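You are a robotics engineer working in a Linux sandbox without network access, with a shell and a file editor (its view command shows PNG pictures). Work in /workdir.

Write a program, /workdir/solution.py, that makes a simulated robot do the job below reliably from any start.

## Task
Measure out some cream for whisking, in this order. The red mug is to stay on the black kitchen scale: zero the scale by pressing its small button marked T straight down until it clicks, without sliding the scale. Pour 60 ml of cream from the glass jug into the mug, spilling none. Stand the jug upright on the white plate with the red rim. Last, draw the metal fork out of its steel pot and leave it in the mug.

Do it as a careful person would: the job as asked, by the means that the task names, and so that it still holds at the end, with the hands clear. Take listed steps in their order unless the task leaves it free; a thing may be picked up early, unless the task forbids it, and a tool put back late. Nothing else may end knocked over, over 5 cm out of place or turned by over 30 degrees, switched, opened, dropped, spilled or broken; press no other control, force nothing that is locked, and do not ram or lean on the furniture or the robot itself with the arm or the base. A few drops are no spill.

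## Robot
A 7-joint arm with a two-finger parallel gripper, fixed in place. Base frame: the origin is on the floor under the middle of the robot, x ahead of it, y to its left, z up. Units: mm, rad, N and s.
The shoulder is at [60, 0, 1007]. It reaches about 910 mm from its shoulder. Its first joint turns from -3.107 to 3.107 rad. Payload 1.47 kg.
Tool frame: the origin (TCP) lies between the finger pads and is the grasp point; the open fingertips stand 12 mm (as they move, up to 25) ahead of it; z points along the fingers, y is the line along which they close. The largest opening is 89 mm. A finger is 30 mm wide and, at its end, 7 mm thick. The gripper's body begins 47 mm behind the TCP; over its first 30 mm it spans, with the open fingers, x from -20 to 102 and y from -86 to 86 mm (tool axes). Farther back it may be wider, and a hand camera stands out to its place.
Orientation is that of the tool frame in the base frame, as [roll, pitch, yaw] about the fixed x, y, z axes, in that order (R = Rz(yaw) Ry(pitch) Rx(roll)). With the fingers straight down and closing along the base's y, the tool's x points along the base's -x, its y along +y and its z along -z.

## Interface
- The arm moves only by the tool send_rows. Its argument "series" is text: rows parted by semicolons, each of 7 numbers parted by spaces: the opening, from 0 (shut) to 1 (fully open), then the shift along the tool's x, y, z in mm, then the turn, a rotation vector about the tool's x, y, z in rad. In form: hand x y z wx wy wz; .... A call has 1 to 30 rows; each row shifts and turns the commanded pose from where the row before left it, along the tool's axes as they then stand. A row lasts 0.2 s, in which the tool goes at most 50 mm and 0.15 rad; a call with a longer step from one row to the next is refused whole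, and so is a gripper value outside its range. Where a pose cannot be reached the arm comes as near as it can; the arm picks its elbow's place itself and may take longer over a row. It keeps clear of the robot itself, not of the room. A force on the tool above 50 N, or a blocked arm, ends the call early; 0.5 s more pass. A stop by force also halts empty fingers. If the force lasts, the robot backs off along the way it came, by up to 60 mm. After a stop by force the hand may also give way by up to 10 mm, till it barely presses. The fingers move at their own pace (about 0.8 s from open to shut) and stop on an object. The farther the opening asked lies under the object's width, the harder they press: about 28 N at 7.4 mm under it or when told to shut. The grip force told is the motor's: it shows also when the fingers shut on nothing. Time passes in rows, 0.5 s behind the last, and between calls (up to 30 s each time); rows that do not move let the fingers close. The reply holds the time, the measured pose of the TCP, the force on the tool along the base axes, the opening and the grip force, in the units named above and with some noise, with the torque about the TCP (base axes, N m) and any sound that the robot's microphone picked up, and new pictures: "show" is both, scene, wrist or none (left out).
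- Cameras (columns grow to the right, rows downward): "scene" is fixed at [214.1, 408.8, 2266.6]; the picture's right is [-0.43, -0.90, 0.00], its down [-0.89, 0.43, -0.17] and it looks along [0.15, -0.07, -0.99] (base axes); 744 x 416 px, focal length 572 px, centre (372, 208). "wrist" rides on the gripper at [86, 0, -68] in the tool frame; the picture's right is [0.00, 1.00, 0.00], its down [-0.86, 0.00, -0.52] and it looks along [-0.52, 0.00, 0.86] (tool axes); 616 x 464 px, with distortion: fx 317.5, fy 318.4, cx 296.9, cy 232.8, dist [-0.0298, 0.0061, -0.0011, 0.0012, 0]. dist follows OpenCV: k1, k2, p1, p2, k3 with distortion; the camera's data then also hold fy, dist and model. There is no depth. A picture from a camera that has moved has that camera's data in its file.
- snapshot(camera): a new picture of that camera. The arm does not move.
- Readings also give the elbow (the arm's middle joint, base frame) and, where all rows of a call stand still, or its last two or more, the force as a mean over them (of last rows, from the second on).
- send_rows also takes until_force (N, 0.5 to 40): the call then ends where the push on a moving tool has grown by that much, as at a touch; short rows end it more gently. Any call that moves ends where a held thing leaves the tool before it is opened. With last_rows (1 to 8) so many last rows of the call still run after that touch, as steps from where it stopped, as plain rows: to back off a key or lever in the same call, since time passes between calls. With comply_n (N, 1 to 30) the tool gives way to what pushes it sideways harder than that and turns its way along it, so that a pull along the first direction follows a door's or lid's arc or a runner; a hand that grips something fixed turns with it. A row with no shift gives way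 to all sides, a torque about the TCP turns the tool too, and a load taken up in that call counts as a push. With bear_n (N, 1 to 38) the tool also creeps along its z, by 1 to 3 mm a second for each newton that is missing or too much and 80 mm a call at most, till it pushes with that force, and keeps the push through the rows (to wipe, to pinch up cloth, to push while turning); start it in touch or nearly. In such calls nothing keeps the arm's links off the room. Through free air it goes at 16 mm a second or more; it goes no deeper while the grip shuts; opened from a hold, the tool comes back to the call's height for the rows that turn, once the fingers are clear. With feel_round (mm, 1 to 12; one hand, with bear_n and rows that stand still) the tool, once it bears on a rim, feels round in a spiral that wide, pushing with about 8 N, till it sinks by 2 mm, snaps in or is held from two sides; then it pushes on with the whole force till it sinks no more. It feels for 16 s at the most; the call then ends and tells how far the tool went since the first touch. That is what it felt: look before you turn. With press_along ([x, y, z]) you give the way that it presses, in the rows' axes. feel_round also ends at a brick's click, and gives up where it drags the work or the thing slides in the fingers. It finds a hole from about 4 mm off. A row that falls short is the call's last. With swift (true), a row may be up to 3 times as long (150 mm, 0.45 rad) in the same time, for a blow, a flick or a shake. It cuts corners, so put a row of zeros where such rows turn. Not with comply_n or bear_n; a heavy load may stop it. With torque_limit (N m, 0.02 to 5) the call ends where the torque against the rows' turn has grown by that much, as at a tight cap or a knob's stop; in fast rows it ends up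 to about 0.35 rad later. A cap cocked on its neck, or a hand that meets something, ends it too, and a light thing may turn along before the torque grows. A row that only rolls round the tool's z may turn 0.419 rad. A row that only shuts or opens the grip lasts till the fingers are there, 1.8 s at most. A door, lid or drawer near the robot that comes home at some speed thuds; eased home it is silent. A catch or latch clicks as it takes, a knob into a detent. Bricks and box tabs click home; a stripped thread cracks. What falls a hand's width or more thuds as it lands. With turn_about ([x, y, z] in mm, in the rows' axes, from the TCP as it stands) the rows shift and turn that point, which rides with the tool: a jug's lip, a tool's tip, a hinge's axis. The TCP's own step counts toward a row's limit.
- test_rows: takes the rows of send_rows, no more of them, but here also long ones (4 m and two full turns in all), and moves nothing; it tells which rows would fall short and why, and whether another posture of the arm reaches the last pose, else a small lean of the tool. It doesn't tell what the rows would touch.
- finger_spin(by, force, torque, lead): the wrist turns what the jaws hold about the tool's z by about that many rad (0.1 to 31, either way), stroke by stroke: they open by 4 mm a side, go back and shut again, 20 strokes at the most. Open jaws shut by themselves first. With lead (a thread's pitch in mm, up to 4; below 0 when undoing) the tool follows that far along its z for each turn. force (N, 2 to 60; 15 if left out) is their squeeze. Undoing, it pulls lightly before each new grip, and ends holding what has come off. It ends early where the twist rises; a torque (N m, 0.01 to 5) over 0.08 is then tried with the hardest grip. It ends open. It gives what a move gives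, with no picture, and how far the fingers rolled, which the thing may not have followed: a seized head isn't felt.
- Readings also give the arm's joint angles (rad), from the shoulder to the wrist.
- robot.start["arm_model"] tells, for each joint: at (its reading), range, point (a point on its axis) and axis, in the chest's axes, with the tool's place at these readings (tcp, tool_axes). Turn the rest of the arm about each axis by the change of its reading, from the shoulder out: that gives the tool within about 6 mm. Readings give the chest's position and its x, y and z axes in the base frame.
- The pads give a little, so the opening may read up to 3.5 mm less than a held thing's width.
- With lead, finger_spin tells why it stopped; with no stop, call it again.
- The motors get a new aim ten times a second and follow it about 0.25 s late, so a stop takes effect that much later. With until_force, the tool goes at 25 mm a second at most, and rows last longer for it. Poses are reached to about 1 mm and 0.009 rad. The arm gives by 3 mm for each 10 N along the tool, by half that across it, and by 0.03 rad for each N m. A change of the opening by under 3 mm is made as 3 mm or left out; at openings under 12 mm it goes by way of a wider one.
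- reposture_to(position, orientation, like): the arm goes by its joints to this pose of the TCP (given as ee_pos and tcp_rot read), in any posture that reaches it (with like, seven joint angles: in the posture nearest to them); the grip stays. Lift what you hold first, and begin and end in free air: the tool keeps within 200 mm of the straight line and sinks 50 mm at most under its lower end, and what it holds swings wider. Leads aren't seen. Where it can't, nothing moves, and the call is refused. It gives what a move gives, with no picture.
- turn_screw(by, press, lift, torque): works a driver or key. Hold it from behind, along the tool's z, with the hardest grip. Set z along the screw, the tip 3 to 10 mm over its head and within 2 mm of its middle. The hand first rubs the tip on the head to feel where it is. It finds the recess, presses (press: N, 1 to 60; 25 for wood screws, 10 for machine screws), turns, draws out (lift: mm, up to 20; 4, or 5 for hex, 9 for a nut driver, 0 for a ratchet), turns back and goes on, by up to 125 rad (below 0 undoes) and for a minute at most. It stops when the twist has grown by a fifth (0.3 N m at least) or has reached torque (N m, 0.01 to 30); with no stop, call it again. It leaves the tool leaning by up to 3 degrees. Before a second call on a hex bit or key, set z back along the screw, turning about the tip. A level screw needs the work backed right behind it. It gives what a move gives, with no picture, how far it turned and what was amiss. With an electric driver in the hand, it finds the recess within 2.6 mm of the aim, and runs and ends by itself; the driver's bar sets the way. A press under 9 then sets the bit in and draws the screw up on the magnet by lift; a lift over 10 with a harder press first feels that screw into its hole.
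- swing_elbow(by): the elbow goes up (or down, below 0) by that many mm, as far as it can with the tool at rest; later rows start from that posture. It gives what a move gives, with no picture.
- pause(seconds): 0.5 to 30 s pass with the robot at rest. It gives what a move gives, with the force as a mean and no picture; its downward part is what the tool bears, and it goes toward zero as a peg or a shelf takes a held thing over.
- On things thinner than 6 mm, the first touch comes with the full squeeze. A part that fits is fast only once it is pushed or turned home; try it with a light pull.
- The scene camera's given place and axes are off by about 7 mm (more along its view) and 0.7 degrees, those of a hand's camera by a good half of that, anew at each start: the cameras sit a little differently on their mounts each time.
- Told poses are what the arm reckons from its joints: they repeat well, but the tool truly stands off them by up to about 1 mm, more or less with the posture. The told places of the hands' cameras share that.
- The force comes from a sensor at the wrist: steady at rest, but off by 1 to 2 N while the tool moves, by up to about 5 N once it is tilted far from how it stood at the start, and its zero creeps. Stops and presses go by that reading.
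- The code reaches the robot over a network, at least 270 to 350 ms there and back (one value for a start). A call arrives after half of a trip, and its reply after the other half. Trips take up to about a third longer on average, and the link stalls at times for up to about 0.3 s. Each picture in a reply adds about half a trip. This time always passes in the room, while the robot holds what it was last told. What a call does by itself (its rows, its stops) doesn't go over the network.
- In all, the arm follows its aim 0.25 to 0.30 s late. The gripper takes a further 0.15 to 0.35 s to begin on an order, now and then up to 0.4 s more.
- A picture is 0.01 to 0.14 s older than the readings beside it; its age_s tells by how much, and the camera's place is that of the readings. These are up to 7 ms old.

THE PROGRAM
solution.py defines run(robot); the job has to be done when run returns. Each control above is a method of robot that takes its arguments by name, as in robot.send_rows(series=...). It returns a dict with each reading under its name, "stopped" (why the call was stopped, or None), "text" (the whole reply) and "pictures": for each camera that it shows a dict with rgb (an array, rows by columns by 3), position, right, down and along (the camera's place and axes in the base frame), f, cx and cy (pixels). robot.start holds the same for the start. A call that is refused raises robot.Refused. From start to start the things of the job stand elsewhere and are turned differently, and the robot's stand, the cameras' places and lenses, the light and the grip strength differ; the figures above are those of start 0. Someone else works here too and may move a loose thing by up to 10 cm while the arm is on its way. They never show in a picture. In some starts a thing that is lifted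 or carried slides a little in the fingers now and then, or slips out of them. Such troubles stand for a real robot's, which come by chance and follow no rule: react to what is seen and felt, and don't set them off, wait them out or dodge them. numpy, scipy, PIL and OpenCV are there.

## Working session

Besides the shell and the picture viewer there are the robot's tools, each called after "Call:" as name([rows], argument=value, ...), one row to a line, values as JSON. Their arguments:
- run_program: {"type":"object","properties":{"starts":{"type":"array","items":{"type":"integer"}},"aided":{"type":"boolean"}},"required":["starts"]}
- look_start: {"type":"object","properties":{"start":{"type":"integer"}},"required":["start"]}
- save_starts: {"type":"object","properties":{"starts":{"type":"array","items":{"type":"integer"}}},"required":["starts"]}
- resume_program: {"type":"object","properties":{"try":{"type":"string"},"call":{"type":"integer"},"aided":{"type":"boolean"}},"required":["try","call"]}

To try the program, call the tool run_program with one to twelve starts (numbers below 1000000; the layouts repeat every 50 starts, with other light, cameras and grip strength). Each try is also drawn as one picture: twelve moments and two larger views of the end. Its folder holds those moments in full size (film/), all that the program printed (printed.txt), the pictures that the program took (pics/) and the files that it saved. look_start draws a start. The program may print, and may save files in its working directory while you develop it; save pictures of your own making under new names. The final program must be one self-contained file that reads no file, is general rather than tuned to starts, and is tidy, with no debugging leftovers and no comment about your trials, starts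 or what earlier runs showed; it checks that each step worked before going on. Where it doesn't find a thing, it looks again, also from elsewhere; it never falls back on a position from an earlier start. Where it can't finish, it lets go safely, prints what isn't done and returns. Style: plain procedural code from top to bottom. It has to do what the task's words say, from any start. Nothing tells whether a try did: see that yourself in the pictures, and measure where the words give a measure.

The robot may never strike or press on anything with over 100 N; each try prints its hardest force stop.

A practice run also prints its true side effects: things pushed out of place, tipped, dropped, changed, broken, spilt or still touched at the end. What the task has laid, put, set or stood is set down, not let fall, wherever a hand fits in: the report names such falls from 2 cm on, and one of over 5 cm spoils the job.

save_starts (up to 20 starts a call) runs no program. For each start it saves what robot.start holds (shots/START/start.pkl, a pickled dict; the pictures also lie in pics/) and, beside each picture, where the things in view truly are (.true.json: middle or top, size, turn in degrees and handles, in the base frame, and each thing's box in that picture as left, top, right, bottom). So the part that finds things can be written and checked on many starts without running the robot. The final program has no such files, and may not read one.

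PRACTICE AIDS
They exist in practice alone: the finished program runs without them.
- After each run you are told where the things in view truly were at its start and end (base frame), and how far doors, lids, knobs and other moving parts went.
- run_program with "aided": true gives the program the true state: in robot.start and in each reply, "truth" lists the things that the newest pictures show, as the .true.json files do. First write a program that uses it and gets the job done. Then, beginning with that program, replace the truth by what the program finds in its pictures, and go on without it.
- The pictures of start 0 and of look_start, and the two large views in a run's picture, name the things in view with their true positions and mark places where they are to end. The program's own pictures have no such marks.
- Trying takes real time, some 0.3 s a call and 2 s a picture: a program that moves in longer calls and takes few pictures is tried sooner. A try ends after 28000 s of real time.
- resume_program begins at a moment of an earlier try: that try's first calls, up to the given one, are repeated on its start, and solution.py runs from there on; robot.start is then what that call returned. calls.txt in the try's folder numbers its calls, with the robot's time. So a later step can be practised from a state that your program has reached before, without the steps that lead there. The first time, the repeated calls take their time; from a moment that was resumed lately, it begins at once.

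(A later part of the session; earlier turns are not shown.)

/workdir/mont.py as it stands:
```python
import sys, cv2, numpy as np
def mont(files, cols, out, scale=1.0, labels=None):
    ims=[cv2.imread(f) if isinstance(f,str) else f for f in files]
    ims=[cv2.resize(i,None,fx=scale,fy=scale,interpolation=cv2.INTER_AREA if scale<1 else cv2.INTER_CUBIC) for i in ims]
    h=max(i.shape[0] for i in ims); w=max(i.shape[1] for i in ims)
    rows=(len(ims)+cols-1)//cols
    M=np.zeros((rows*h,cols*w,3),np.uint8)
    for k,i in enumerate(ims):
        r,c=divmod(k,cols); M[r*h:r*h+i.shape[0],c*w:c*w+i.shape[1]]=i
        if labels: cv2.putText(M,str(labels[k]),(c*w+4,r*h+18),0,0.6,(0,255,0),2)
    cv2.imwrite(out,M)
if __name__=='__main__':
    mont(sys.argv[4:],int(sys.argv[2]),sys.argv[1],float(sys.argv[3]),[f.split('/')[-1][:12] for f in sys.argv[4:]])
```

```bash
cd /workdir; cat > tab.py <<'E'
import json,pickle,numpy as np,sys,glob,os
others={}
for i in sorted(int(x) for x in os.listdir('shots')):
    T={}
    for c in ('scene','wrist'):
        for t in json.load(open(f'shots/{i}/pics/000_{c}.true.json'))['things']: T[t['name']]=t
    d=pickle.load(open(f'shots/{i}/start.pkl','rb'))
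    s=T['kitchen scale']; a=np.radians(s['yaw']); R=np.array([[np.cos(a),np.sin(a)],[-np.sin(a),np.cos(a)]]); o=np.array(s['centre'][:2])
    f=lambda p:(R@(np.array(p[:2])-o)).round().astype(int).tolist()
    g=lambda n:f(T[n]['centre']) if n in T else None
    p=d['pictures']
    print(i,'scale',s['centre'],s['yaw'],'base',f([0,0]),'ee',f(d['ee_pos']),round(d['ee_pos'][2]),'jug',g('cream jug'),T['cream jug']['yaw']-s['yaw'] if 'cream jug' in T else None,'plate',g('dessert plate'),'mug',g('mug'),'fork',g('fork'),'q1 %.2f q3 %.2f q7 %.2f'%(d['joint angles'][0],d['joint angles'][2],d['joint angles'][6]),'cam',f(p['scene']['position']),round(p['scene']['position'][2]),p['scene']['f'],p['scene']['rgb'].shape[:2],p['wrist']['f'],p['wrist']['rgb'].shape[:2])
    for n,t in T.items():
        if n not in('cream jug','dessert plate'): others.setdefault(n,set()).add((tuple(f(t['centre'])),t['centre'][2],str(t.get('size')),(t.get('yaw') or 0)-s['yaw'],t.get('tilt'),str(t.get('foot_top_z'))))
for n,v in others.items(): print(n,list(v)[:3],len(v))
E
python3 tab.py
```

```text
0 scale [396.0, 339.0, 879.0] -45.0 base [-40, -520] ee [110, -236] 1301 jug [-206, 88] 8.0 plate [240, 78] mug [0, 37] fork [-84, 254] q1 1.23 q3 -0.45 q7 -2.46 cam [-178, -79] 2267 571.5 (416, 744) 317.5 (464, 616)
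1 scale [431.0, 304.0, 879.0] -45.0 base [-90, -520] ee [-238, -157] 1231 jug [-206, -110] 51.0 plate [228, 116] mug [1, 37] fork [-84, 254] q1 1.30 q3 0.02 q7 -1.82 cam [-221, -85] 1947 497.9 (416, 744) 317.5 (464, 616)
2 scale [396.0, 339.0, 879.0] -45.0 base [-40, -520] ee [-143, -68] 1228 jug [-227, -62] 190.0 plate [271, 80] mug [0, 37] fork [-84, 254] q1 1.10 q3 0.02 q7 -2.02 cam [183, 33] 1942 457.9 (416, 744) 317.5 (464, 616)
3 scale [396.0, 269.0, 879.0] -45.0 base [-90, -470] ee [-28, -84] 1288 jug [-218, 115] -34.0 plate [228, -73] mug [0, 37] fork [-84, 254] q1 0.79 q3 -0.05 q7 -2.40 cam [183, 28] 1953 548.9 (416, 744) 317.5 (464, 616)
4 scale [431.0, 375.0, 879.0] -45.0 base [-40, -570] ee [-253, -330] 1270 jug [-267, 56] 120.0 plate [269, -26] mug [1, 37] fork [-83, 253] q1 2.12 q3 -0.29 q7 -1.34 cam [-182, -6] 1974 406.8 (416, 744) 317.5 (464, 616)
5 scale [361.0, 375.0, 879.0] -45.0 base [10, -520] ee [100, -213] 1298 jug [-247, 107] 30.0 plate [275, 5] mug [0, 37] fork [-84, 252] q1 0.96 q3 -0.20 q7 -2.41 cam [-265, -170] 1916 491.2 (416, 744) 317.5 (464, 616)
6 scale [396.0, 410.0, 879.0] -45.0 base [10, -570] ee [109, -118] 1219 jug [-190, -51] 103.0 plate [279, 117] mug [0, 37] fork [-84, 254] q1 0.69 q3 -0.04 q7 -2.49 cam [242, -34] 2280 571.5 (416, 744) 317.5 (464, 616)
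7 scale [396.0, 339.0, 879.0] -45.0 base [-40, -520] ee [-273, -231] 1223 jug [-257, 45] -130.0 plate [246, -23] mug [-1, 37] fork [-84, 254] q1 1.56 q3 0.05 q7 -1.53 cam [-427, -100] 2239 571.5 (416, 744) 317.5 (464, 616)
8 scale [361.0, 375.0, 879.0] -45.0 base [10, -520] ee [228, -286] 1285 jug [-179, -16] -8.0 plate [285, -39] mug [0, 37] fork [-84, 252] q1 1.63 q3 -0.57 q7 -2.33 cam [159, -7] 1960 517.0 (416, 744) 317.5 (464, 616)
9 scale [467.0, 339.0, 879.0] -45.0 base [-91, -570] ee [226, -338] 1237 jug [-189, 56] -58.0 plate [216, -98] mug [-1, 37] fork [-85, 253] q1 -1.75 q3 0.77 q7 2.33 cam [-287, -161] 1881 550.5 (416, 744) 317.5 (464, 616)
10 scale [396.0, 339.0, 879.0] -45.0 base [-40, -520] ee [-68, -131] 1250 jug [-233, 13] 198.0 plate [283, -103] mug [0, 37] fork [-84, 254] q1 0.97 q3 0.01 q7 -2.16 cam [-169, -66] 1986 482.9 (416, 744) 317.5 (464, 616)
11 scale [396.0, 339.0, 879.0] -45.0 base [-40, -520] ee [188, -295] 1308 jug [-223, -21] -31.0 plate [272, -42] mug [-1, 37] fork [-84, 254] q1 1.52 q3 -0.60 q7 -2.48 cam [193, 29] 1979 526.9 (416, 744) 317.5 (464, 616)
12 scale [431.0, 375.0, 879.0] -45.0 base [-40, -570] ee [-272, -255] 1220 jug [-222, -126] 25.0 plate [217, 33] mug [1, 37] fork [-83, 253] q1 1.56 q3 0.01 q7 -1.57 cam [-303, -131] 1916 497.6 (416, 744) 317.5 (464, 616)
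13 scale [396.0, 339.0, 879.0] -45.0 base [-40, -520] ee [-156, -221] 1294 jug [-204, -136] 94.0 plate [250, 18] mug [0, 37] fork [-84, 254] q1 1.32 q3 0.01 q7 -1.81 cam [-158, -159] 1961 321.5 (416, 744) 317.5 (464, 616)
14 scale [431.0, 375.0, 879.0] -45.0 base [-40, -570] ee [-177, -147] 1217 jug [-151, 34] -85.0 plate [248, -32] mug [1, 37] fork [-83, 253] q1 1.18 q3 0.04 q7 -1.92 cam [-213, -45] 1871 556.8 (416, 744) 317.5 (464, 616)
15 scale [470.0, 10.0, 879.0] -90.0 base [10, -470] ee [218, -138] 1264 jug [-203, -93] 194.0 plate [265, 127] mug [0, 37] fork [-84, 253] q1 -0.59 q3 -0.05 q7 2.50 cam [-206, -224] 1884 384.3 (416, 744) 317.5 (464, 616)
16 scale [361.0, 304.0, 879.0] -45.0 base [-40, -470] ee [-229, -212] 1296 jug [-155, -80] 93.0 plate [274, -62] mug [0, 37] fork [-85, 253] q1 1.51 q3 0.07 q7 -1.55 cam [340, -22] 2290 571.5 (416, 744) 317.5 (464, 616)
17 scale [431.0, 304.0, 879.0] -45.0 base [-90, -520] ee [-317, -116] 1192 jug [-217, 83] 47.0 plate [238, -67] mug [1, 37] fork [-84, 254] q1 1.42 q3 0.01 q7 -1.72 cam [179, 3] 1965 465.2 (416, 744) 317.5 (464, 616)
18 scale [431.0, 304.0, 879.0] -45.0 base [-90, -520] ee [147, -193] 1228 jug [-267, -4] -128.0 plate [279, -51] mug [0, 37] fork [-84, 254] q1 1.66 q3 -0.80 q7 -2.41 cam [-221, -119] 1958 426.9 (416, 744) 317.5 (464, 616)
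19 scale [361.0, 375.0, 879.0] -45.0 base [10, -520] ee [4, -129] 1235 jug [-261, -121] 109.0 plate [254, 21] mug [0, 37] fork [-84, 252] q1 0.92 q3 0.01 q7 -2.22 cam [-295, -65] 1930 457.0 (416, 744) 317.5 (464, 616)
20 scale [396.0, 269.0, 879.0] -45.0 base [-90, -470] ee [51, -182] 1313 jug [-235, -88] -41.0 plate [202, -3] mug [0, 37] fork [-83, 253] q1 1.21 q3 -0.44 q7 -2.46 cam [-195, -54] 2301 571.5 (416, 744) 317.5 (464, 616)
21 scale [431.0, 375.0, 879.0] -45.0 base [-40, -570] ee [-21, -250] 1287 jug [-201, -134] 48.0 plate [262, -41] mug [0, 37] fork [-84, 254] q1 0.78 q3 0.06 q7 -2.30 cam [-262, -373] 2264 571.5 (416, 744) 317.5 (464, 616)
22 scale [396.0, 339.0, 879.0] -45.0 base [-40, -520] ee [-196, -139] 1231 jug [-255, 72] -135.0 plate [229, -116] mug [-1, 37] fork [-84, 254] q1 1.28 q3 0.03 q7 -1.83 cam [193, 0] 1956 571.5 (416, 744) 317.5 (464, 616)
23 scale [431.0, 304.0, 879.0] -45.0 base [-90, -520] ee [-1, -212] 1322 jug [-199, 127] 176.0 plate [225, 116] mug [0, 37] fork [-84, 254] q1 0.93 q3 -0.19 q7 -2.44 cam [217, 47] 1898 484.0 (416, 744) 317.5 (464, 616)
24 scale [470.0, 10.0, 879.0] -90.0 base [10, -470] ee [-228, -95] 1192 jug [-188, 107] -37.0 plate [278, 115] mug [0, 37] fork [-84, 253] q1 0.75 q3 -0.08 q7 -2.48 cam [220, -72] 2294 571.5 (416, 744) 317.5 (464, 616)
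25 scale [431.0, 375.0, 879.0] -45.0 base [-40, -570] ee [-219, -304] 1263 jug [-267, 93] -86.0 plate [238, 134] mug [1, 37] fork [-83, 253] q1 1.55 q3 0.01 q7 -1.58 cam [155, -12] 1941 430.6 (416, 744) 317.5 (464, 616)
26 scale [361.0, 375.0, 879.0] -45.0 base [10, -520] ee [137, -115] 1227 jug [-227, -91] 103.0 plate [256, 55] mug [0, 37] fork [-84, 252] q1 0.93 q3 -0.30 q7 -2.52 cam [-224, -26] 1929 499.6 (416, 744) 317.5 (464, 616)
27 scale [431.0, 375.0, 879.0] -45.0 base [-40, -570] ee [147, -226] 1266 jug [-197, -37] 148.0 plate [273, 13] mug [1, 37] fork [-83, 253] q1 1.53 q3 -0.74 q7 -2.46 cam [-176, -131] 1912 432.0 (416, 744) 317.5 (464, 616)
28 scale [431.0, 375.0, 879.0] -45.0 base [-40, -570] ee [165, -323] 1280 jug [-215, 117] 95.0 plate [231, -109] mug [1, 37] fork [-83, 253] q1 1.42 q3 -0.55 q7 -2.43 cam [-276, -126] 2264 571.5 (416, 744) 317.5 (464, 616)
29 scale [361.0, 304.0, 879.0] -45.0 base [-40, -470] ee [83, -99] 1268 jug [-254, 66] 39.0 plate [231, 66] mug [0, 37] fork [-85, 253] q1 0.98 q3 -0.32 q7 -2.51 cam [-413, -123] 2222 571.5 (416, 744) 317.5 (464, 616)
30 scale [361.0, 375.0, 879.0] -45.0 base [10, -520] ee [93, -211] 1290 jug [-243, -88] 64.0 plate [278, -97] mug [0, 37] fork [-84, 252] q1 0.96 q3 -0.18 q7 -2.40 cam [140, 2] 2009 524.9 (416, 744) 317.5 (464, 616)
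31 scale [431.0, 304.0, 879.0] -45.0 base [-90, -520] ee [-38, -132] 1260 jug [-221, 111] -13.0 plate [241, -87] mug [1, 37] fork [-84, 254] q1 0.77 q3 -0.01 q7 -2.38 cam [-566, -382] 1648 571.5 (416, 744) 317.5 (464, 616)
32 scale [361.0, 375.0, 879.0] -45.0 base [10, -520] ee [-16, -152] 1272 jug [-262, -97] 214.0 plate [248, -100] mug [0, 37] fork [-84, 252] q1 0.97 q3 0.02 q7 -2.15 cam [143, 27] 2006 519.5 (416, 744) 317.5 (464, 616)
33 scale [361.0, 375.0, 879.0] -45.0 base [10, -520] ee [-221, -179] 1224 jug [-221, -69] -39.0 plate [249, -68] mug [0, 37] fork [-85, 253] q1 1.51 q3 0.01 q7 -1.62 cam [-179, 1] 1964 472.5 (416, 744) 317.5 (464, 616)
34 scale [396.0, 410.0, 879.0] -45.0 base [10, -570] ee [37, -210] 1192 jug [-221, 1] -107.0 plate [211, -61] mug [0, 37] fork [-84, 254] q1 0.82 q3 0.01 q7 -2.31 cam [-143, -41] 1930 533.2 (416, 744) 317.5 (464, 616)
35 scale [361.0, 375.0, 879.0] -45.0 base [10, -520] ee [-48, -134] 1285 jug [-209, 65] -120.0 plate [247, 69] mug [0, 37] fork [-84, 252] q1 0.90 q3 0.14 q7 -2.09 cam [-165, -56] 1911 471.5 (416, 744) 317.5 (464, 616)
36 scale [361.0, 375.0, 879.0] -45.0 base [10, -520] ee [261, -219] 1222 jug [-218, -9] 193.0 plate [245, -69] mug [0, 37] fork [-84, 252] q1 1.55 q3 -0.75 q7 -2.45 cam [-164, -93] 1944 521.2 (416, 744) 317.5 (464, 616)
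37 scale [396.0, 410.0, 879.0] -45.0 base [10, -570] ee [-12, -250] 1314 jug [-221, -118] 117.0 plate [255, 14] mug [0, 37] fork [-84, 254] q1 1.01 q3 0.01 q7 -2.13 cam [220, 24] 1945 486.5 (416, 744) 317.5 (464, 616)
38 scale [396.0, 339.0, 879.0] -45.0 base [-40, -520] ee [109, -237] 1292 jug [-194, 4] -9.0 plate [269, -57] mug [-1, 37] fork [-84, 254] q1 1.29 q3 -0.46 q7 -2.42 cam [-262, -71] 2276 571.5 (416, 744) 317.5 (464, 616)
39 scale [361.0, 304.0, 879.0] -45.0 base [-40, -470] ee [137, -158] 1236 jug [-237, -18] -120.0 plate [211, -16] mug [0, 37] fork [-85, 253] q1 1.42 q3 -0.59 q7 -2.38 cam [-466, -15] 2194 571.5 (416, 744) 317.5 (464, 616)
kitchen scale tare button [((55, -86), 889.0, 'None', 90.0, None, 'None'), ((55, -86), 889.0, 'None', 45.0, None, 'None'), ((54, -86), 889.0, 'None', 45.0, None, 'None')] 3
mug [((0, 37), 934.0, '[120.0, 78.0, 92.0]', 90.0, 0, '[888.0, 980.0]'), ((-1, 37), 934.0, '[120.0, 78.0, 92.0]', 90.0, 0, '[888.0, 980.0]'), ((1, 37), 934.0, '[120.0, 78.0, 92.0]', 90.0, 0, '[888.0, 980.0]')] 3
fork [((-84, 253), 964.0, '[195.0, 24.0, 6.0]', -56.0, 118, '[877.0, 1052.0]'), ((-84, 252), 964.0, '[195.0, 24.0, 6.0]', -56.0, 118, '[877.0, 1052.0]'), ((-85, 253), 964.0, '[195.0, 24.0, 6.0]', -56.0, 118, '[877.0, 1052.0]')] 5
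kitchen scale [((0, 0), 879.0, '[170.0, 220.0, 18.0]', 0.0, 0, '[870.0, 888.0]')] 1
wooden spoon [((44, 240), 1028.0, '[300.0, 46.0, 12.0]', 29.0, 90, '[878.0, 1177.0]'), ((45, 240), 1028.0, '[300.0, 46.0, 12.0]', 29.0, 90, '[878.0, 1177.0]')] 2
wooden spatula [((21, 272), 1029.0, '[330.0, 56.0, 12.0]', 110.0, 66, '[874.0, 1185.0]'), ((20, 273), 1029.0, '[330.0, 56.0, 12.0]', 110.0, 66, '[874.0, 1185.0]'), ((19, 272), 1029.0, '[330.0, 56.0, 12.0]', 110.0, 66, '[874.0, 1185.0]')] 3
utensil pot [((-91, 260), 945.0, '[96.0, 92.0, 150.0]', 0.0, 0, '[870.0, 1020.0]')] 1
copper saucepan [((-140, 349), 1422.0, '[442.0, 210.0, 114.0]', -90.0, 86, '[1197.0, 1647.0]')] 1
front right burner knob [((-422, -187), 786.0, 'None', 45.0, None, 'None')] 1
dishwasher program dial [((-20, -188), 752.0, 'None', 45.0, None, 'None')] 1
```

```bash
cd /workdir; python3 -c "
from mont import mont
import cv2,json
ims=[];L=[]
for i in range(40):
    for t in json.load(open(f'shots/{i}/pics/000_wrist.true.json'))['things']:
        if t['name']=='cream jug':
            l,tp,r,b=t['box']
            if l>0 and r<616 and tp>0 and b<330:
                im=cv2.imread(f'shots/{i}/pics/000_wrist.png'); cx,cy=(l+r)//2,(tp+b)//2
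                im=cv2.copyMakeBorder(im,100,100,100,100,0); ims.append(im[cy+20:cy+180,cx+20:cx+180]);L.append(i)
mont(ims[:15],5,'tmp/a.png',2.4,L)
mont([f'shots/{i}/pics/000_scene.png' for i in (31,21,39,15)],2,'tmp/b.png',1.2)
"
```

```text
Traceback (most recent call last):
  File "<string>", line 8, in <module>
    l,tp,r,b=t['box']
             ~^^^^^^^
KeyError: 'box'
```

View /workdir/tmp/a.png

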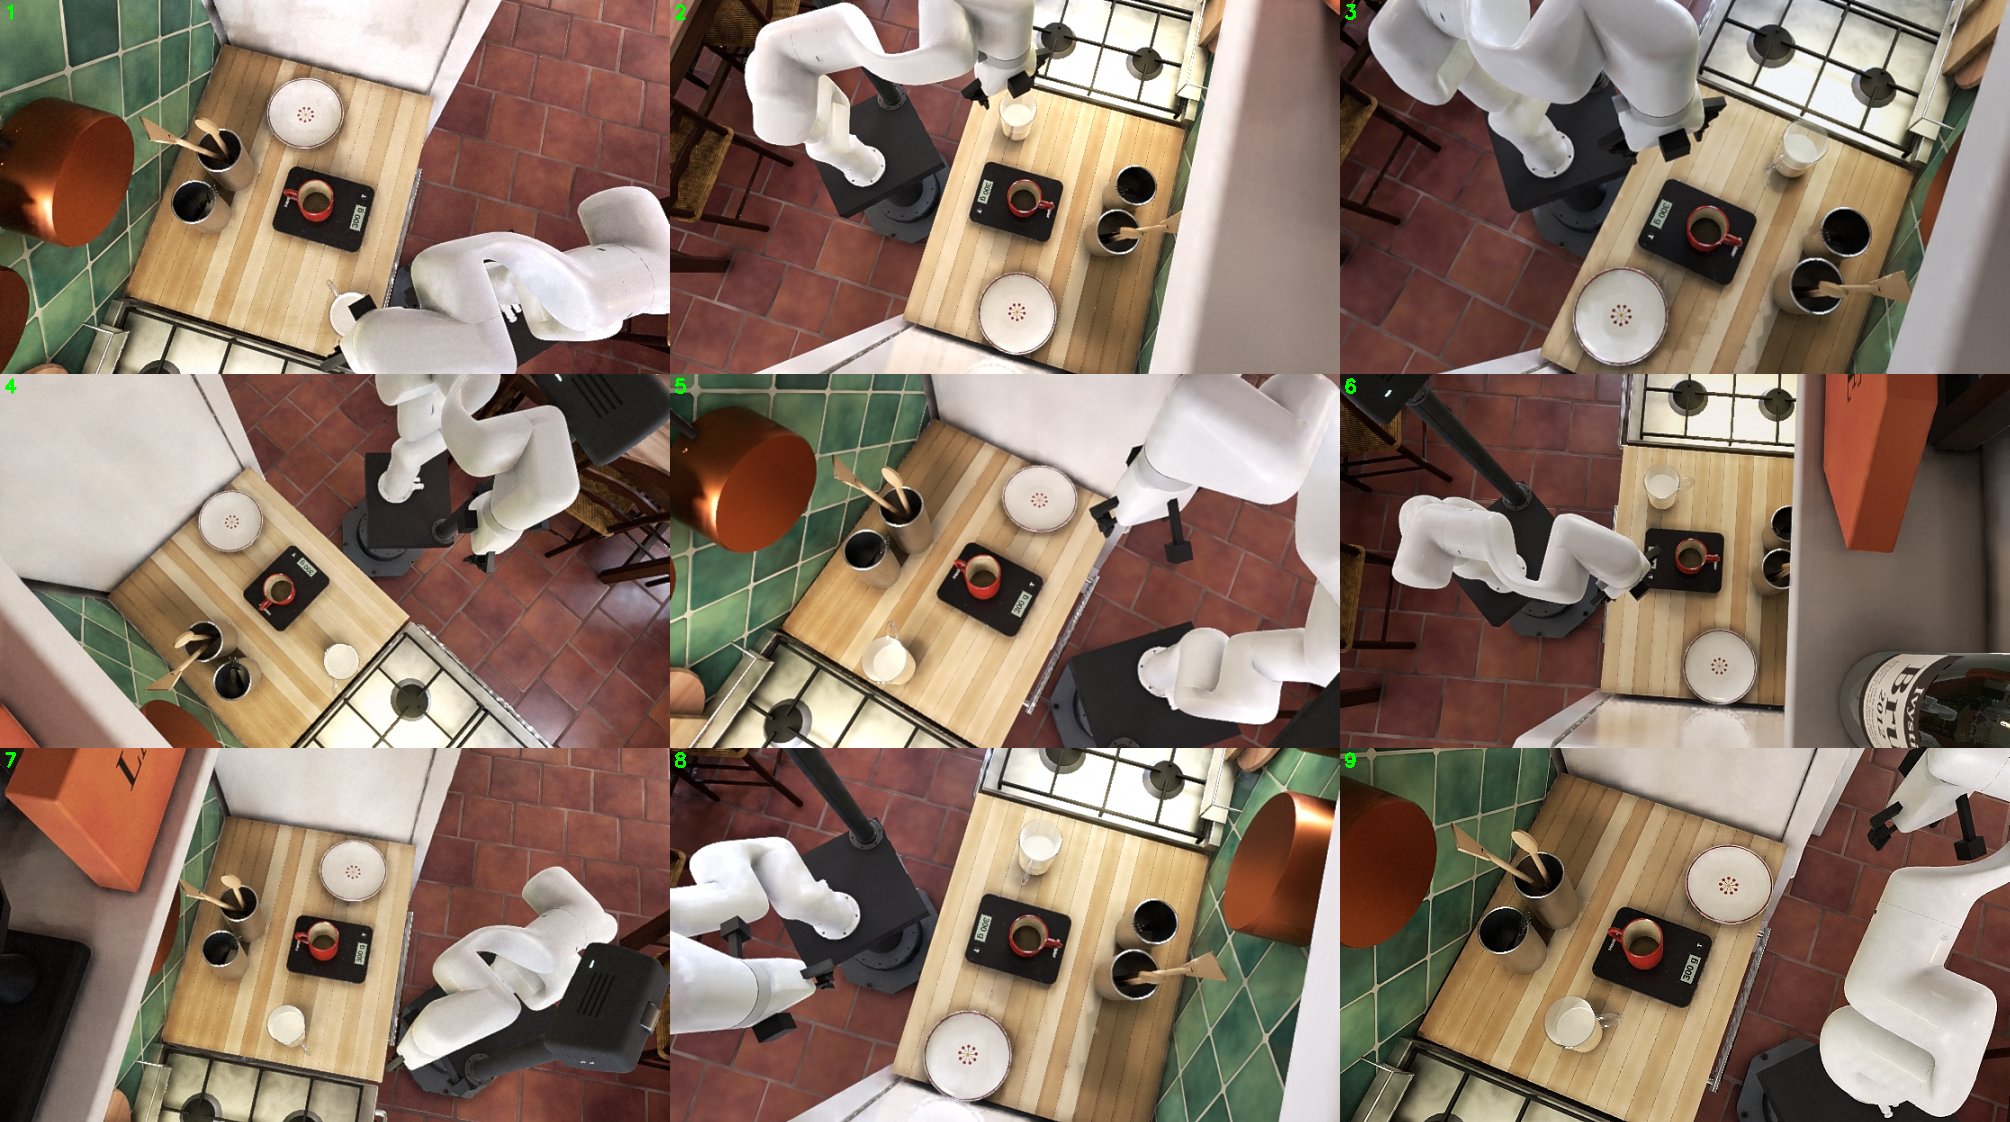

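View /workdir/tmp/b.png

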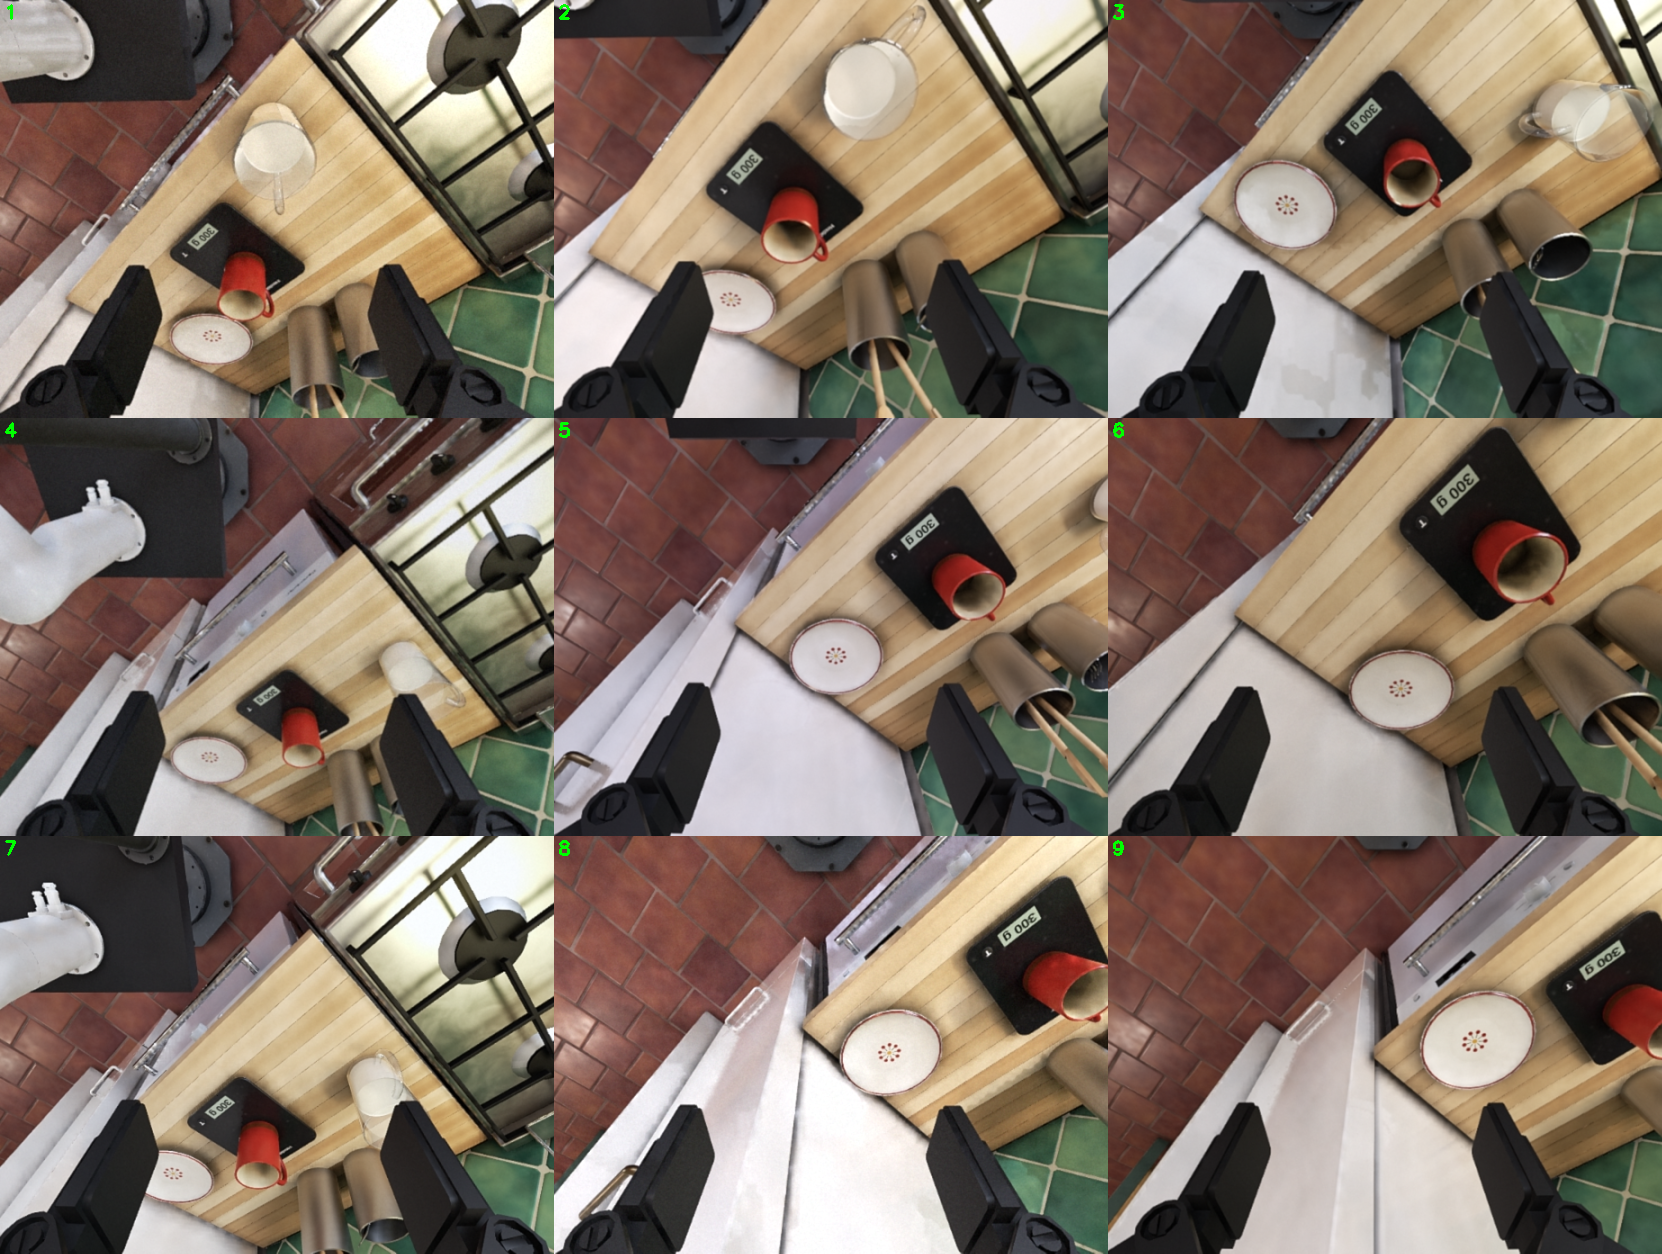

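```bash
cd /workdir; python3 -c "
from mont import mont
import cv2,json
ims=[];L=[]
for i in range(40):
    for t in json.load(open(f'shots/{i}/pics/000_wrist.true.json'))['things']:
        if t['name']=='cream jug' and 'box' in t:
            l,tp,r,b=t['box']
            if l>0 and r<616 and tp>0 and b<300:
                im=cv2.imread(f'shots/{i}/pics/000_wrist.png'); cx,cy=(l+r)//2,(tp+b)//2
                im=cv2.copyMakeBorder(im,100,100,100,100,0); ims.append(im[cy+20:cy+180,cx+20:cx+180]);L.append(i)
mont(ims[:12],4,'tmp/a.png',2.2,L)
" && echo ok
```

```text
ok
```

View /workdir/tmp/a.png

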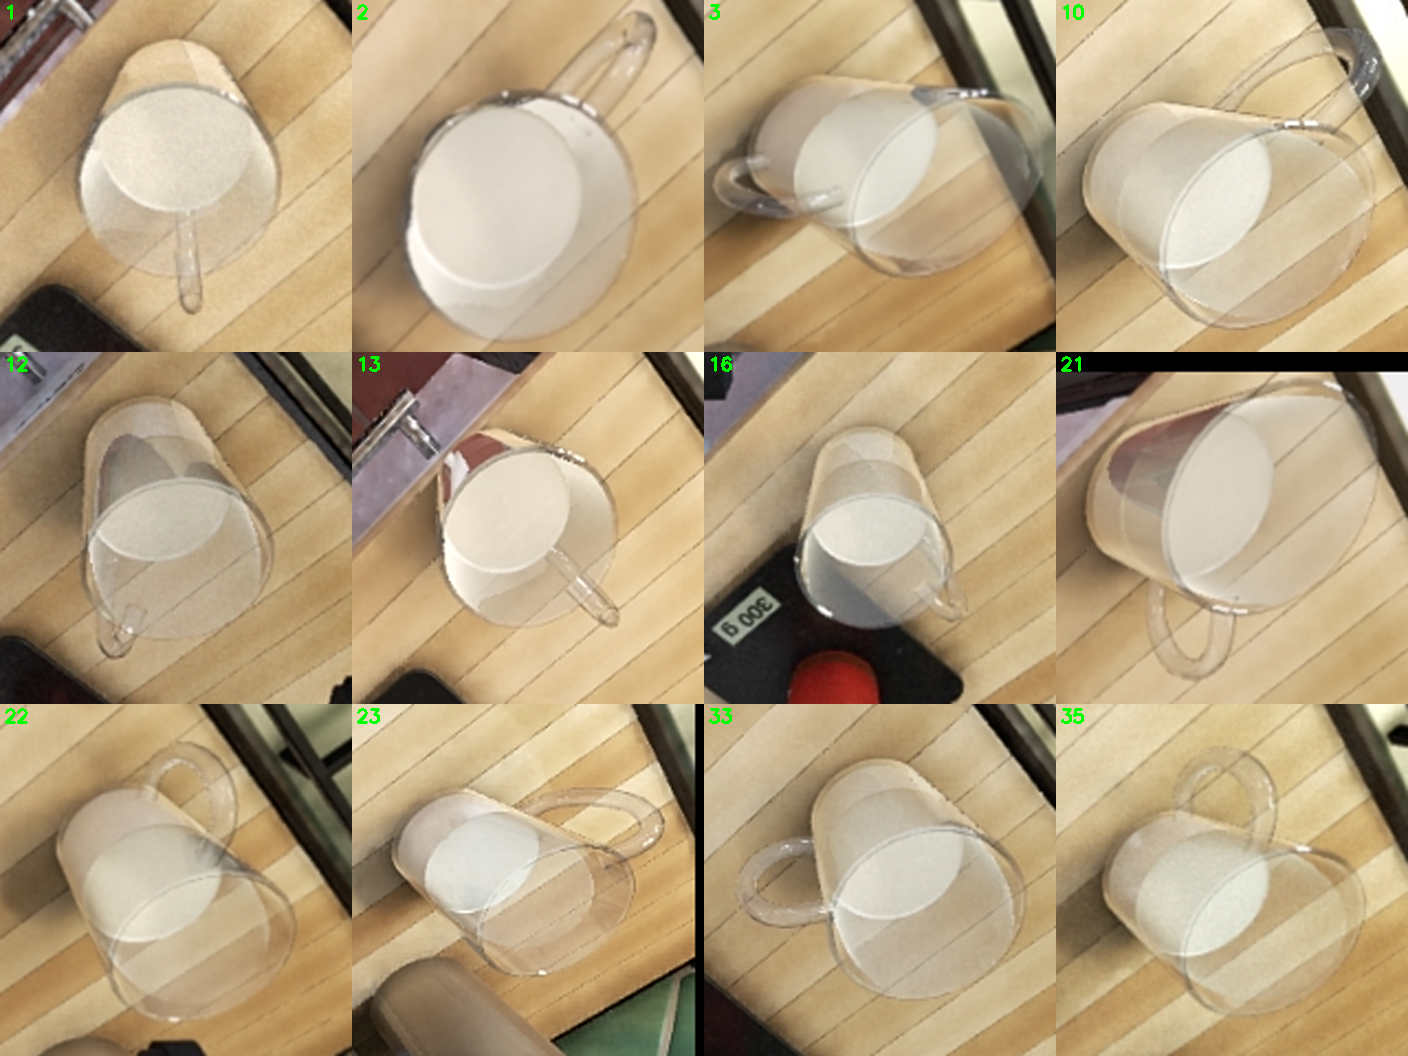

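```bash
cd /workdir; cat > dev.py <<'E'
import json,pickle,numpy as np,cv2,os
def load(i): return pickle.load(open(f'/workdir/shots/{i}/start.pkl','rb'))
def truth(i):
    T={}
    for c in ('scene','wrist'):
        for t in json.load(open(f'/workdir/shots/{i}/pics/000_{c}.true.json'))['things']: T[t['name']]=t
    return T
def kframe(T):
    s=T['kitchen scale']; a=np.radians(s['yaw'])
    R=np.array([[np.cos(a),-np.sin(a),0],[np.sin(a),np.cos(a),0],[0,0,1]])
    return np.array([s['centre'][0],s['centre'][1],0.]),R
def project(pic,P):
    P=np.asarray(P,float)-pic['position']
    z=P@np.array(pic['along']); z=np.where(z>1,z,1e-3)
    x=P@np.array(pic['right'])/z; y=P@np.array(pic['down'])/z
    if pic.get('dist') is not None:
        k1,k2,p1,p2,k3=pic['dist']; x=np.clip(x,-3,3);y=np.clip(y,-3,3); r2=x*x+y*y; g=1+r2*(k1+r2*(k2+r2*k3))
        x,y=x*g+2*p1*x*y+p2*(r2+2*x*x),y*g+p1*(r2+2*y*y)+2*p2*x*y
    return np.stack([pic['f']*x+pic['cx'],pic.get('fy',pic['f'])*y+pic['cy']],-1)
def rect(pic,o,eu,ev,ur,vr,step):
    u=np.arange(ur[0],ur[1],step); v=np.arange(vr[1],vr[0],-step)
    P=o+u[None,:,None]*eu+v[:,None,None]*ev
    q=project(pic,P).astype(np.float32)
    return cv2.remap(np.ascontiguousarray(pic['rgb'][...,::-1]),q[...,0],q[...,1],cv2.INTER_CUBIC)
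def loadpic(path):
    p=json.load(open(path[:-4]+'.json'))
    for k in ('position','right','down','along'): p[k]=np.array(p[k])
    p['rgb']=cv2.imread(path)[...,::-1].copy(); return p
E
python3 -c "
from dev import *
from mont import mont
ims=[]
for i in (5,3):
    d=load(i);o,R=kframe(truth(i))
    im=rect(d['pictures']['scene'],o+[0,0,870],R[:,0],R[:,1],(-500,500),(-400,500),1.4)
    for u in range(-500,500,100): cv2.line(im,(int((u+500)/1.4),0),(int((u+500)/1.4),700),(255,0,0),1); cv2.putText(im,str(u),(int((u+500)/1.4),40),0,0.4,(0,255,255))
    for v in range(-400,500,100): cv2.line(im,(0,int((500-v)/1.4)),(800,int((500-v)/1.4)),(255,0,0),1); cv2.putText(im,str(v),(0,int((500-v)/1.4)),0,0.4,(0,255,255))
    ims.append(im)
mont(ims,2,'tmp/a.png')
"
```

```text
(no output)
```

View /workdir/tmp/a.png

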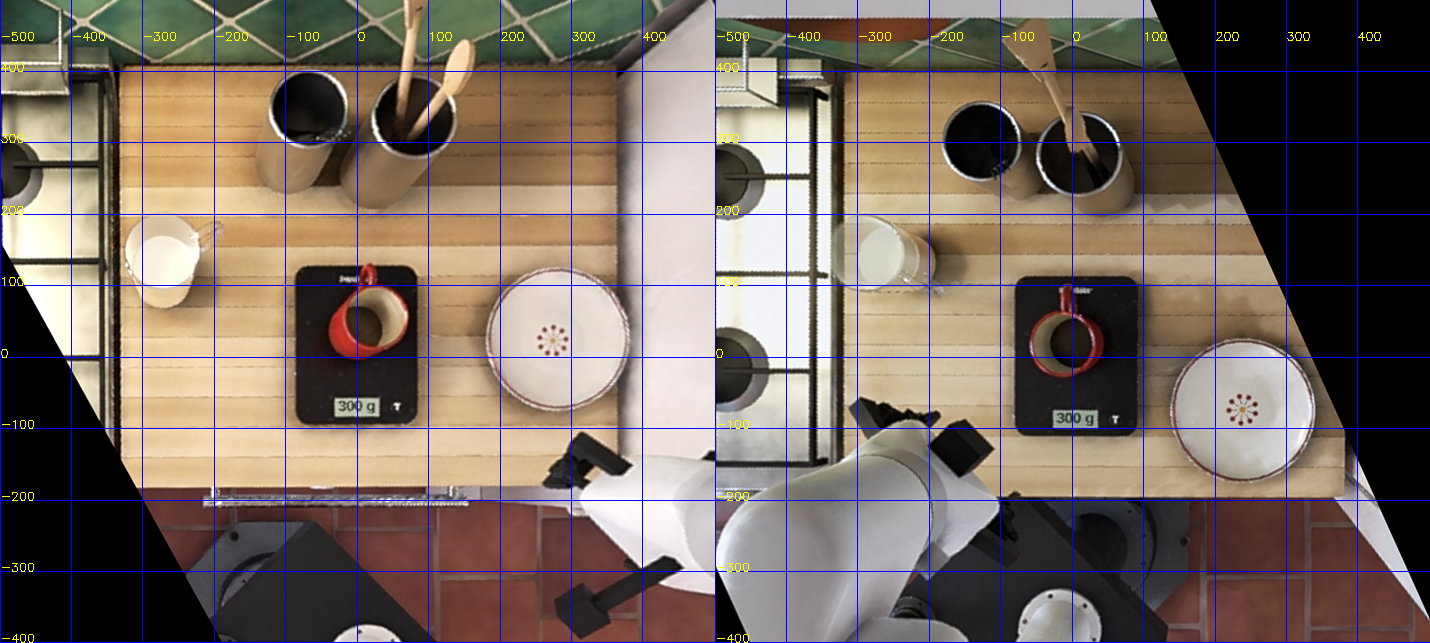

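```bash
cd /workdir; cat > xlib.py <<'E'
import numpy as np, cv2, pickle, time
from scipy.spatial.transform import Rotation as Rot
UP=np.array([0,0,1.])
def unit(v):
    v=np.asarray(v,float); return v/np.linalg.norm(v)
def turn(axis,a): return Rot.from_rotvec(unit(axis)*a).as_matrix()
def pose(r): return np.array(r['ee_pos'],float), Rot.from_euler('xyz',r['tcp_rot']).as_matrix()
def frame(z,xhint):
    z=unit(z); x=unit(np.asarray(xhint,float)-z*np.dot(xhint,z)); return np.column_stack([x,np.cross(z,x),z])
CAM_AT=np.array([86,0,-68.]); CAM_R=np.array([[0,-0.856,-0.517],[1,0,0],[0,-0.517,0.856]])
def look(eye,target,down):
    a=unit(np.asarray(target,float)-eye); d=unit(np.asarray(down,float)-a*np.dot(down,a))
    R=np.column_stack([np.cross(d,a),d,a])@CAM_R.T
    R=Rot.from_matrix(R).as_matrix()
    return np.asarray(eye,float)-R@CAM_AT,R
def fk(model,q,chest):
    R=np.eye(3); t=np.zeros(3); pts=[];axes=[]
    for i in range(7):
        a=unit(model['axis'][i]); p=np.array(model['point'][i])+chest
        pts.append(R@p+t); axes.append(R@a)
        Ri=turn(a,q[i]-model['at'][i]); t=t+R@(p-Ri@p); R=R@Ri
    return R@(np.array(model['tcp'])+chest)+t, R@np.array(model['tool_axes']).T, np.array(pts),np.array(axes)
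def ik(model,q,chest,p,R,n=60):
    q=np.array(q,float); lim=np.array(model['range'])
    for _ in range(n):
        pp,RR,pts,ax=fk(model,q,chest)
        e=np.r_[(p-pp)/300,Rot.from_matrix(R@RR.T).as_rotvec()]
        if np.linalg.norm(e)<1e-3: break
        J=np.vstack([np.cross(ax,pp-pts).T/300,ax.T])
        dq=J.T@np.linalg.solve(J@J.T+1e-3*np.eye(6),e); dq*=min(1,0.4/np.abs(dq).max())
        q=np.clip(q+dq,lim[:,0]+0.03,lim[:,1]-0.03)
    return q,np.linalg.norm(e)
S={}
def rows_to(p0,R0,p1,R1,hand,mm=40,rad=0.12):
    w=Rot.from_matrix(R0.T@R1).as_rotvec()
    n=int(max(1,np.ceil(np.linalg.norm(p1-p0)/mm),np.ceil(np.linalg.norm(w)/rad)))
    out=[];R=R0
    for k in range(n):
        d=R.T@(p1-p0)/n
        out.append('%.4f %.2f %.2f %.2f %.5f %.5f %.5f'%(hand,*d,*(w/n))); R=R@Rot.from_rotvec(w/n).as_matrix()
    return out
def go(robot,p,R,hand=1.0,mm=40,rad=0.12,show=None,settle=0,**kw):
    p=np.asarray(p,float)
    p0,R0=pose(S['r']); rows=rows_to(p0,R0,p,R,hand,mm,rad)+['%.4f 0 0 0 0 0 0'%hand]*settle
    while rows:
        k=dict(kw)
        if show and len(rows)<=30: k['show']=show
        S['r']=r=robot.send_rows(series='; '.join(rows[:30]),**k); rows=rows[30:]
        if r['stopped']: print('STOPPED',r['stopped']); break
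    p1,R1=pose(r)
    print('go t=%.1f err'%r['time_s'],(p1-p).round(1),Rot.from_matrix(R1@R.T).as_rotvec().round(3),'F',r['force'],'T',r['wrist_torque'],'w',r['gripper_width'],'q',np.round(r['joint angles'],2))
    return r
def kframe(truth):
    T={t['name']:t for t in truth}
    s=T['kitchen scale']; a=np.radians(s['yaw'])
    return np.array([s['centre'][0],s['centre'][1],0.]),turn(UP,a),T
E
cat > e1.py <<'E'
def run(robot):
    S['r']=robot.start
    print(robot.start['truth'])
    tr=robot.start['truth']
    o,K,T=kframe(tr if isinstance(tr,list) else tr['things'])
    P=lambda *a:o+K@np.array(a,float)
    V=lambda *a:K@np.array(a,float)
    def view(eye,tg,down):
        p,R=look(P(*eye),P(*tg),V(*down)); r=go(robot,p,R,show='wrist',settle=1); return r
    r=view((0,-150,1330),(0,50,870),(0,1,0)); print(r['text']); print(r.keys())
    view((30,-150,1080),(30,-60,888),(0,1,0))
    view((-215,-40,1250),(-215,85,930),(0,1,0))
    view((-215,20,1170),(-225,85,930),(0,1,0))
    view((-215,-120,1100),(-215,85,930),(0,1,0))
    view((-215,-170,990),(-215,85,940),(0,0,1))
    view((-215,-150,1200),(-100,400,1200),(0,0,1))
    view((0,-150,1200),(-50,400,1300),(0,0,1))
    view((-70,50,1130),(-70,250,1020),(0,0,1))
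    view((-150,80,1130),(-60,230,1030),(0,0,1))
    view((0,-150,1330),(0,50,870),(0,1,0))
E
cat > chk.py <<'E'
from xlib import *
import dev
d=dev.load(0); o,K=dev.kframe(dev.truth(0)); m=d['arm_model']; ch=np.array(d['chest position'])
P=lambda *a:o+K@np.array(a,float)
V=lambda *a:K@np.array(a,float)
q=d['joint angles']
import re
for l in open('e1.py'):
    g=re.search(r'view\((\(.*?\)),(\(.*?\)),(\(.*?\))\)',l)
    if g:
        e,t,dn=[eval(x) for x in g.groups()]
        p,R=look(P(*e),P(*t),V(*dn)); q,err=ik(m,q,ch,p,R); pts=fk(m,q,ch)[2]
        print(e,'tcp',(K.T@(p-o)).round(),'z',(K.T@R[:,2]).round(2),'flange',(K.T@(pts[6]-o)).round(),'wrist',(K.T@(pts[5]-o)).round(),q.round(2),round(err,3))
E
python3 chk.py
```

```text
(0, -150, 1330) tcp [  -0.  -74. 1251.] z [-0.   -0.13 -0.99] flange [  -0.  -54. 1400.] wrist [-1.000e+00 -1.160e+02  1.506e+03] [ 1.    0.1  -0.24  1.04  0.02  2.13 -3.02] 0.132
(30, -150, 1080) tcp [  30.  -72. 1003.] z [ 0.   -0.1  -0.99] flange [  30.  -56. 1152.] wrist [  34. -121. 1257.] [ 1.51 -0.2  -0.73  2.07 -0.14  1.33 -3.02] 0.066
(-215, -40, 1250) tcp [-215.   33. 1168.] z [-0.   -0.17 -0.99] flange [-207.   48. 1306.] wrist [-179.   -6. 1414.] [ 1.19  0.68 -0.14  0.47  0.16  2.15 -2.77] 0.076
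(-215, 20, 1170) tcp [-219.   84. 1081.] z [-0.04 -0.28 -0.96] flange [-207.  102. 1213.] wrist [-172.   61. 1323.] [ 1.05  0.85  0.21  0.47 -0.01  2.06 -2.73] 0.108
(-215, -120, 1100) tcp [-215.  -16. 1064.] z [-0.    0.33 -0.94] flange [-215.  -66. 1205.] wrist [-175. -159. 1276.] [ 1.02 -0.13  0.25  2.   -0.15  0.97 -2.59] 0.001
(-215, -170, 990) tcp [-215.  -62. 1008.] z [-0.    0.74 -0.67] flange [-215. -173. 1109.] wrist [-145. -265. 1151.] [ 0.72 -0.47  0.58  2.61 -0.68  0.25 -1.98] 0.0
(-215, -150, 1200) tcp [-194.  -50. 1238.] z [ 0.18  0.84 -0.52] flange [-220. -175. 1316.] wrist [-178. -290. 1332.] [ 0.82 -0.57  0.47  2.16 -0.57  0.76 -2.12] 0.0
(0, -150, 1200) tcp [  -9.  -56. 1256.] z [-0.08  0.93 -0.36] flange [   4. -196. 1310.] wrist [  39. -309. 1277.] [ 1.15 -0.89 -0.31  2.52 -0.55  0.29 -2.81] 0.0
(-70, 50, 1130) tcp [ -70.  158. 1114.] z [ 0.    0.5  -0.87] flange [ -70.   83. 1244.] wrist [ -62.  -31. 1290.] [ 1.29  0.18 -0.42  1.62  0.02  0.84 -3.02] 0.01
(-150, 80, 1130) tcp [ -94.  173. 1112.] z [ 0.25  0.42 -0.87] flange [-132.  110. 1243.] wrist [-133.    2. 1302.] [ 1.41  0.38 -0.48  1.34 -0.19  1.09 -2.34] 0.0
(0, -150, 1330) tcp [  -0.  -74. 1251.] z [-0.   -0.13 -0.99] flange [  -0.  -54. 1400.] wrist [-1.000e+00 -1.160e+02  1.506e+03] [ 0.9   0.1  -0.13  1.04  0.01  2.13 -3.02] 0.123
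```

```bash
cd /workdir; cat > e1.py <<'E'
def run(robot):
    S['r']=robot.start
    print(robot.start['truth'])
    tr=robot.start['truth']
    o,K,T=kframe(tr if isinstance(tr,list) else tr['things'])
    P=lambda *a:o+K@np.array(a,float)
    V=lambda *a:K@np.array(a,float)
    def view(eye,tg,down):
        p,R=look(P(*eye),P(*tg),V(*down)); r=go(robot,p,R,show='wrist',settle=1); return r
    r=view((0,-100,1350),(0,0,870),(1,0,0)); print(r['text']); print(r.keys())
    view((0,-20,1370),(0,30,870),(0,-1,0))
    view((30,-60,1110),(30,-60,888),(0,-1,0))
    view((-215,85,1250),(-215,85,930),(0,-1,0))
    view((-215,60,1170),(-215,85,930),(0,-1,0))
    view((-215,-60,1130),(-215,85,930),(0,-1,0))
    view((-215,-110,1030),(-215,85,940),(0,0,-1))
    view((-215,-70,1200),(-140,400,1200),(0,0,-1))
    view((0,-70,1250),(-50,400,1300),(0,0,-1))
    view((-70,70,1160),(-70,250,1020),(0,0,-1))
    view((-150,110,1170),(-60,230,1030),(0,0,-1))
    view((0,-20,1370),(0,30,870),(0,-1,0))
E
sed -i 's/^from xlib/import numpy as np; np.set_printoptions(suppress=True)\nfrom xlib/' chk.py; python3 chk.py; cat xlib.py e1.py > solution.py
```

```text
(0, -100, 1350) tcp [  38.  -79. 1249.] z [-0.52  0.17 -0.84] flange [ 116. -105. 1375.] wrist [ 150. -196. 1451.] [ 1.15 -0.25 -0.65  1.55  0.43  1.74 -1.82] 0.0
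(0, -20, 1370) tcp [  -0.  -48. 1264.] z [-0.   0.6 -0.8] flange [   0. -138. 1384.] wrist [  -6. -257. 1416.] [ 0.61 -0.54  0.11  1.95  0.1   1.09 -0.07] 0.0
(30, -60, 1110) tcp [  30.  -98. 1007.] z [-0.    0.52 -0.86] flange [  30. -176. 1136.] wrist [  15. -290. 1180.] [ 0.64 -0.72  0.05  2.75  0.15  0.58 -0.2 ] 0.0
(-215, 85, 1250) tcp [-215.   47. 1147.] z [-0.    0.52 -0.86] flange [-215.  -31. 1276.] wrist [-176. -137. 1325.] [ 0.49 -0.09  0.73  1.8  -0.21  0.93  0.53] 0.001
(-215, 60, 1170) tcp [-215.   32. 1064.] z [ 0.   0.6 -0.8] flange [-215.  -58. 1183.] wrist [-169. -165. 1224.] [ 0.45 -0.18  0.77  2.15 -0.28  0.55  0.65] 0.0
(-215, -60, 1130) tcp [-215.  -31. 1024.] z [-0.    0.92 -0.39] flange [-215. -169. 1083.] wrist [-142. -267. 1099.] [ 0.03 -0.87  1.17  2.69 -0.48 -0.27  1.27] 0.0
(-215, -110, 1030) tcp [-215.  -33.  952.] z [-0.    0.99  0.11] flange [-215. -182.  936.] wrist [-140. -279.  935.] [-0.1  -1.86  1.87  2.75  0.31 -0.5   1.71] 0.001
(-215, -70, 1200) tcp [-199.   31. 1162.] z [0.13 0.85 0.52] flange [-219.  -95. 1085.] wrist [-157. -182. 1022.] [-0.56 -1.99  1.42  2.46  0.56 -0.4   1.38] 0.007
(0, -70, 1250) tcp [ -11.   36. 1223.] z [-0.08  0.79  0.6 ] flange [   1.  -83. 1132.] wrist [  85. -158. 1081.] [-1.29 -1.63  1.33  2.45  0.48 -1.4   1.69] 0.0
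(-70, 70, 1160) tcp [ -70.  127. 1067.] z [ 0.    0.99 -0.12] flange [ -70.  -21. 1084.] wrist [   4. -116. 1113.] [-1.11 -1.5   1.29  2.31 -0.45 -1.12  1.81] 0.0
(-150, 110, 1170) tcp [-121.  149. 1072.] z [ 0.59  0.78 -0.21] flange [-209.   32. 1103.] wrist [-205.  -83. 1147.] [-0.77 -0.79  1.68  1.94 -0.93  0.46  1.9 ] 0.0
(0, -20, 1370) tcp [  -0.  -48. 1264.] z [-0.   0.6 -0.8] flange [   0. -138. 1384.] wrist [   3. -257. 1416.] [ 0.87 -0.54 -0.05  1.95 -0.05  1.09  0.04] 0.0
```

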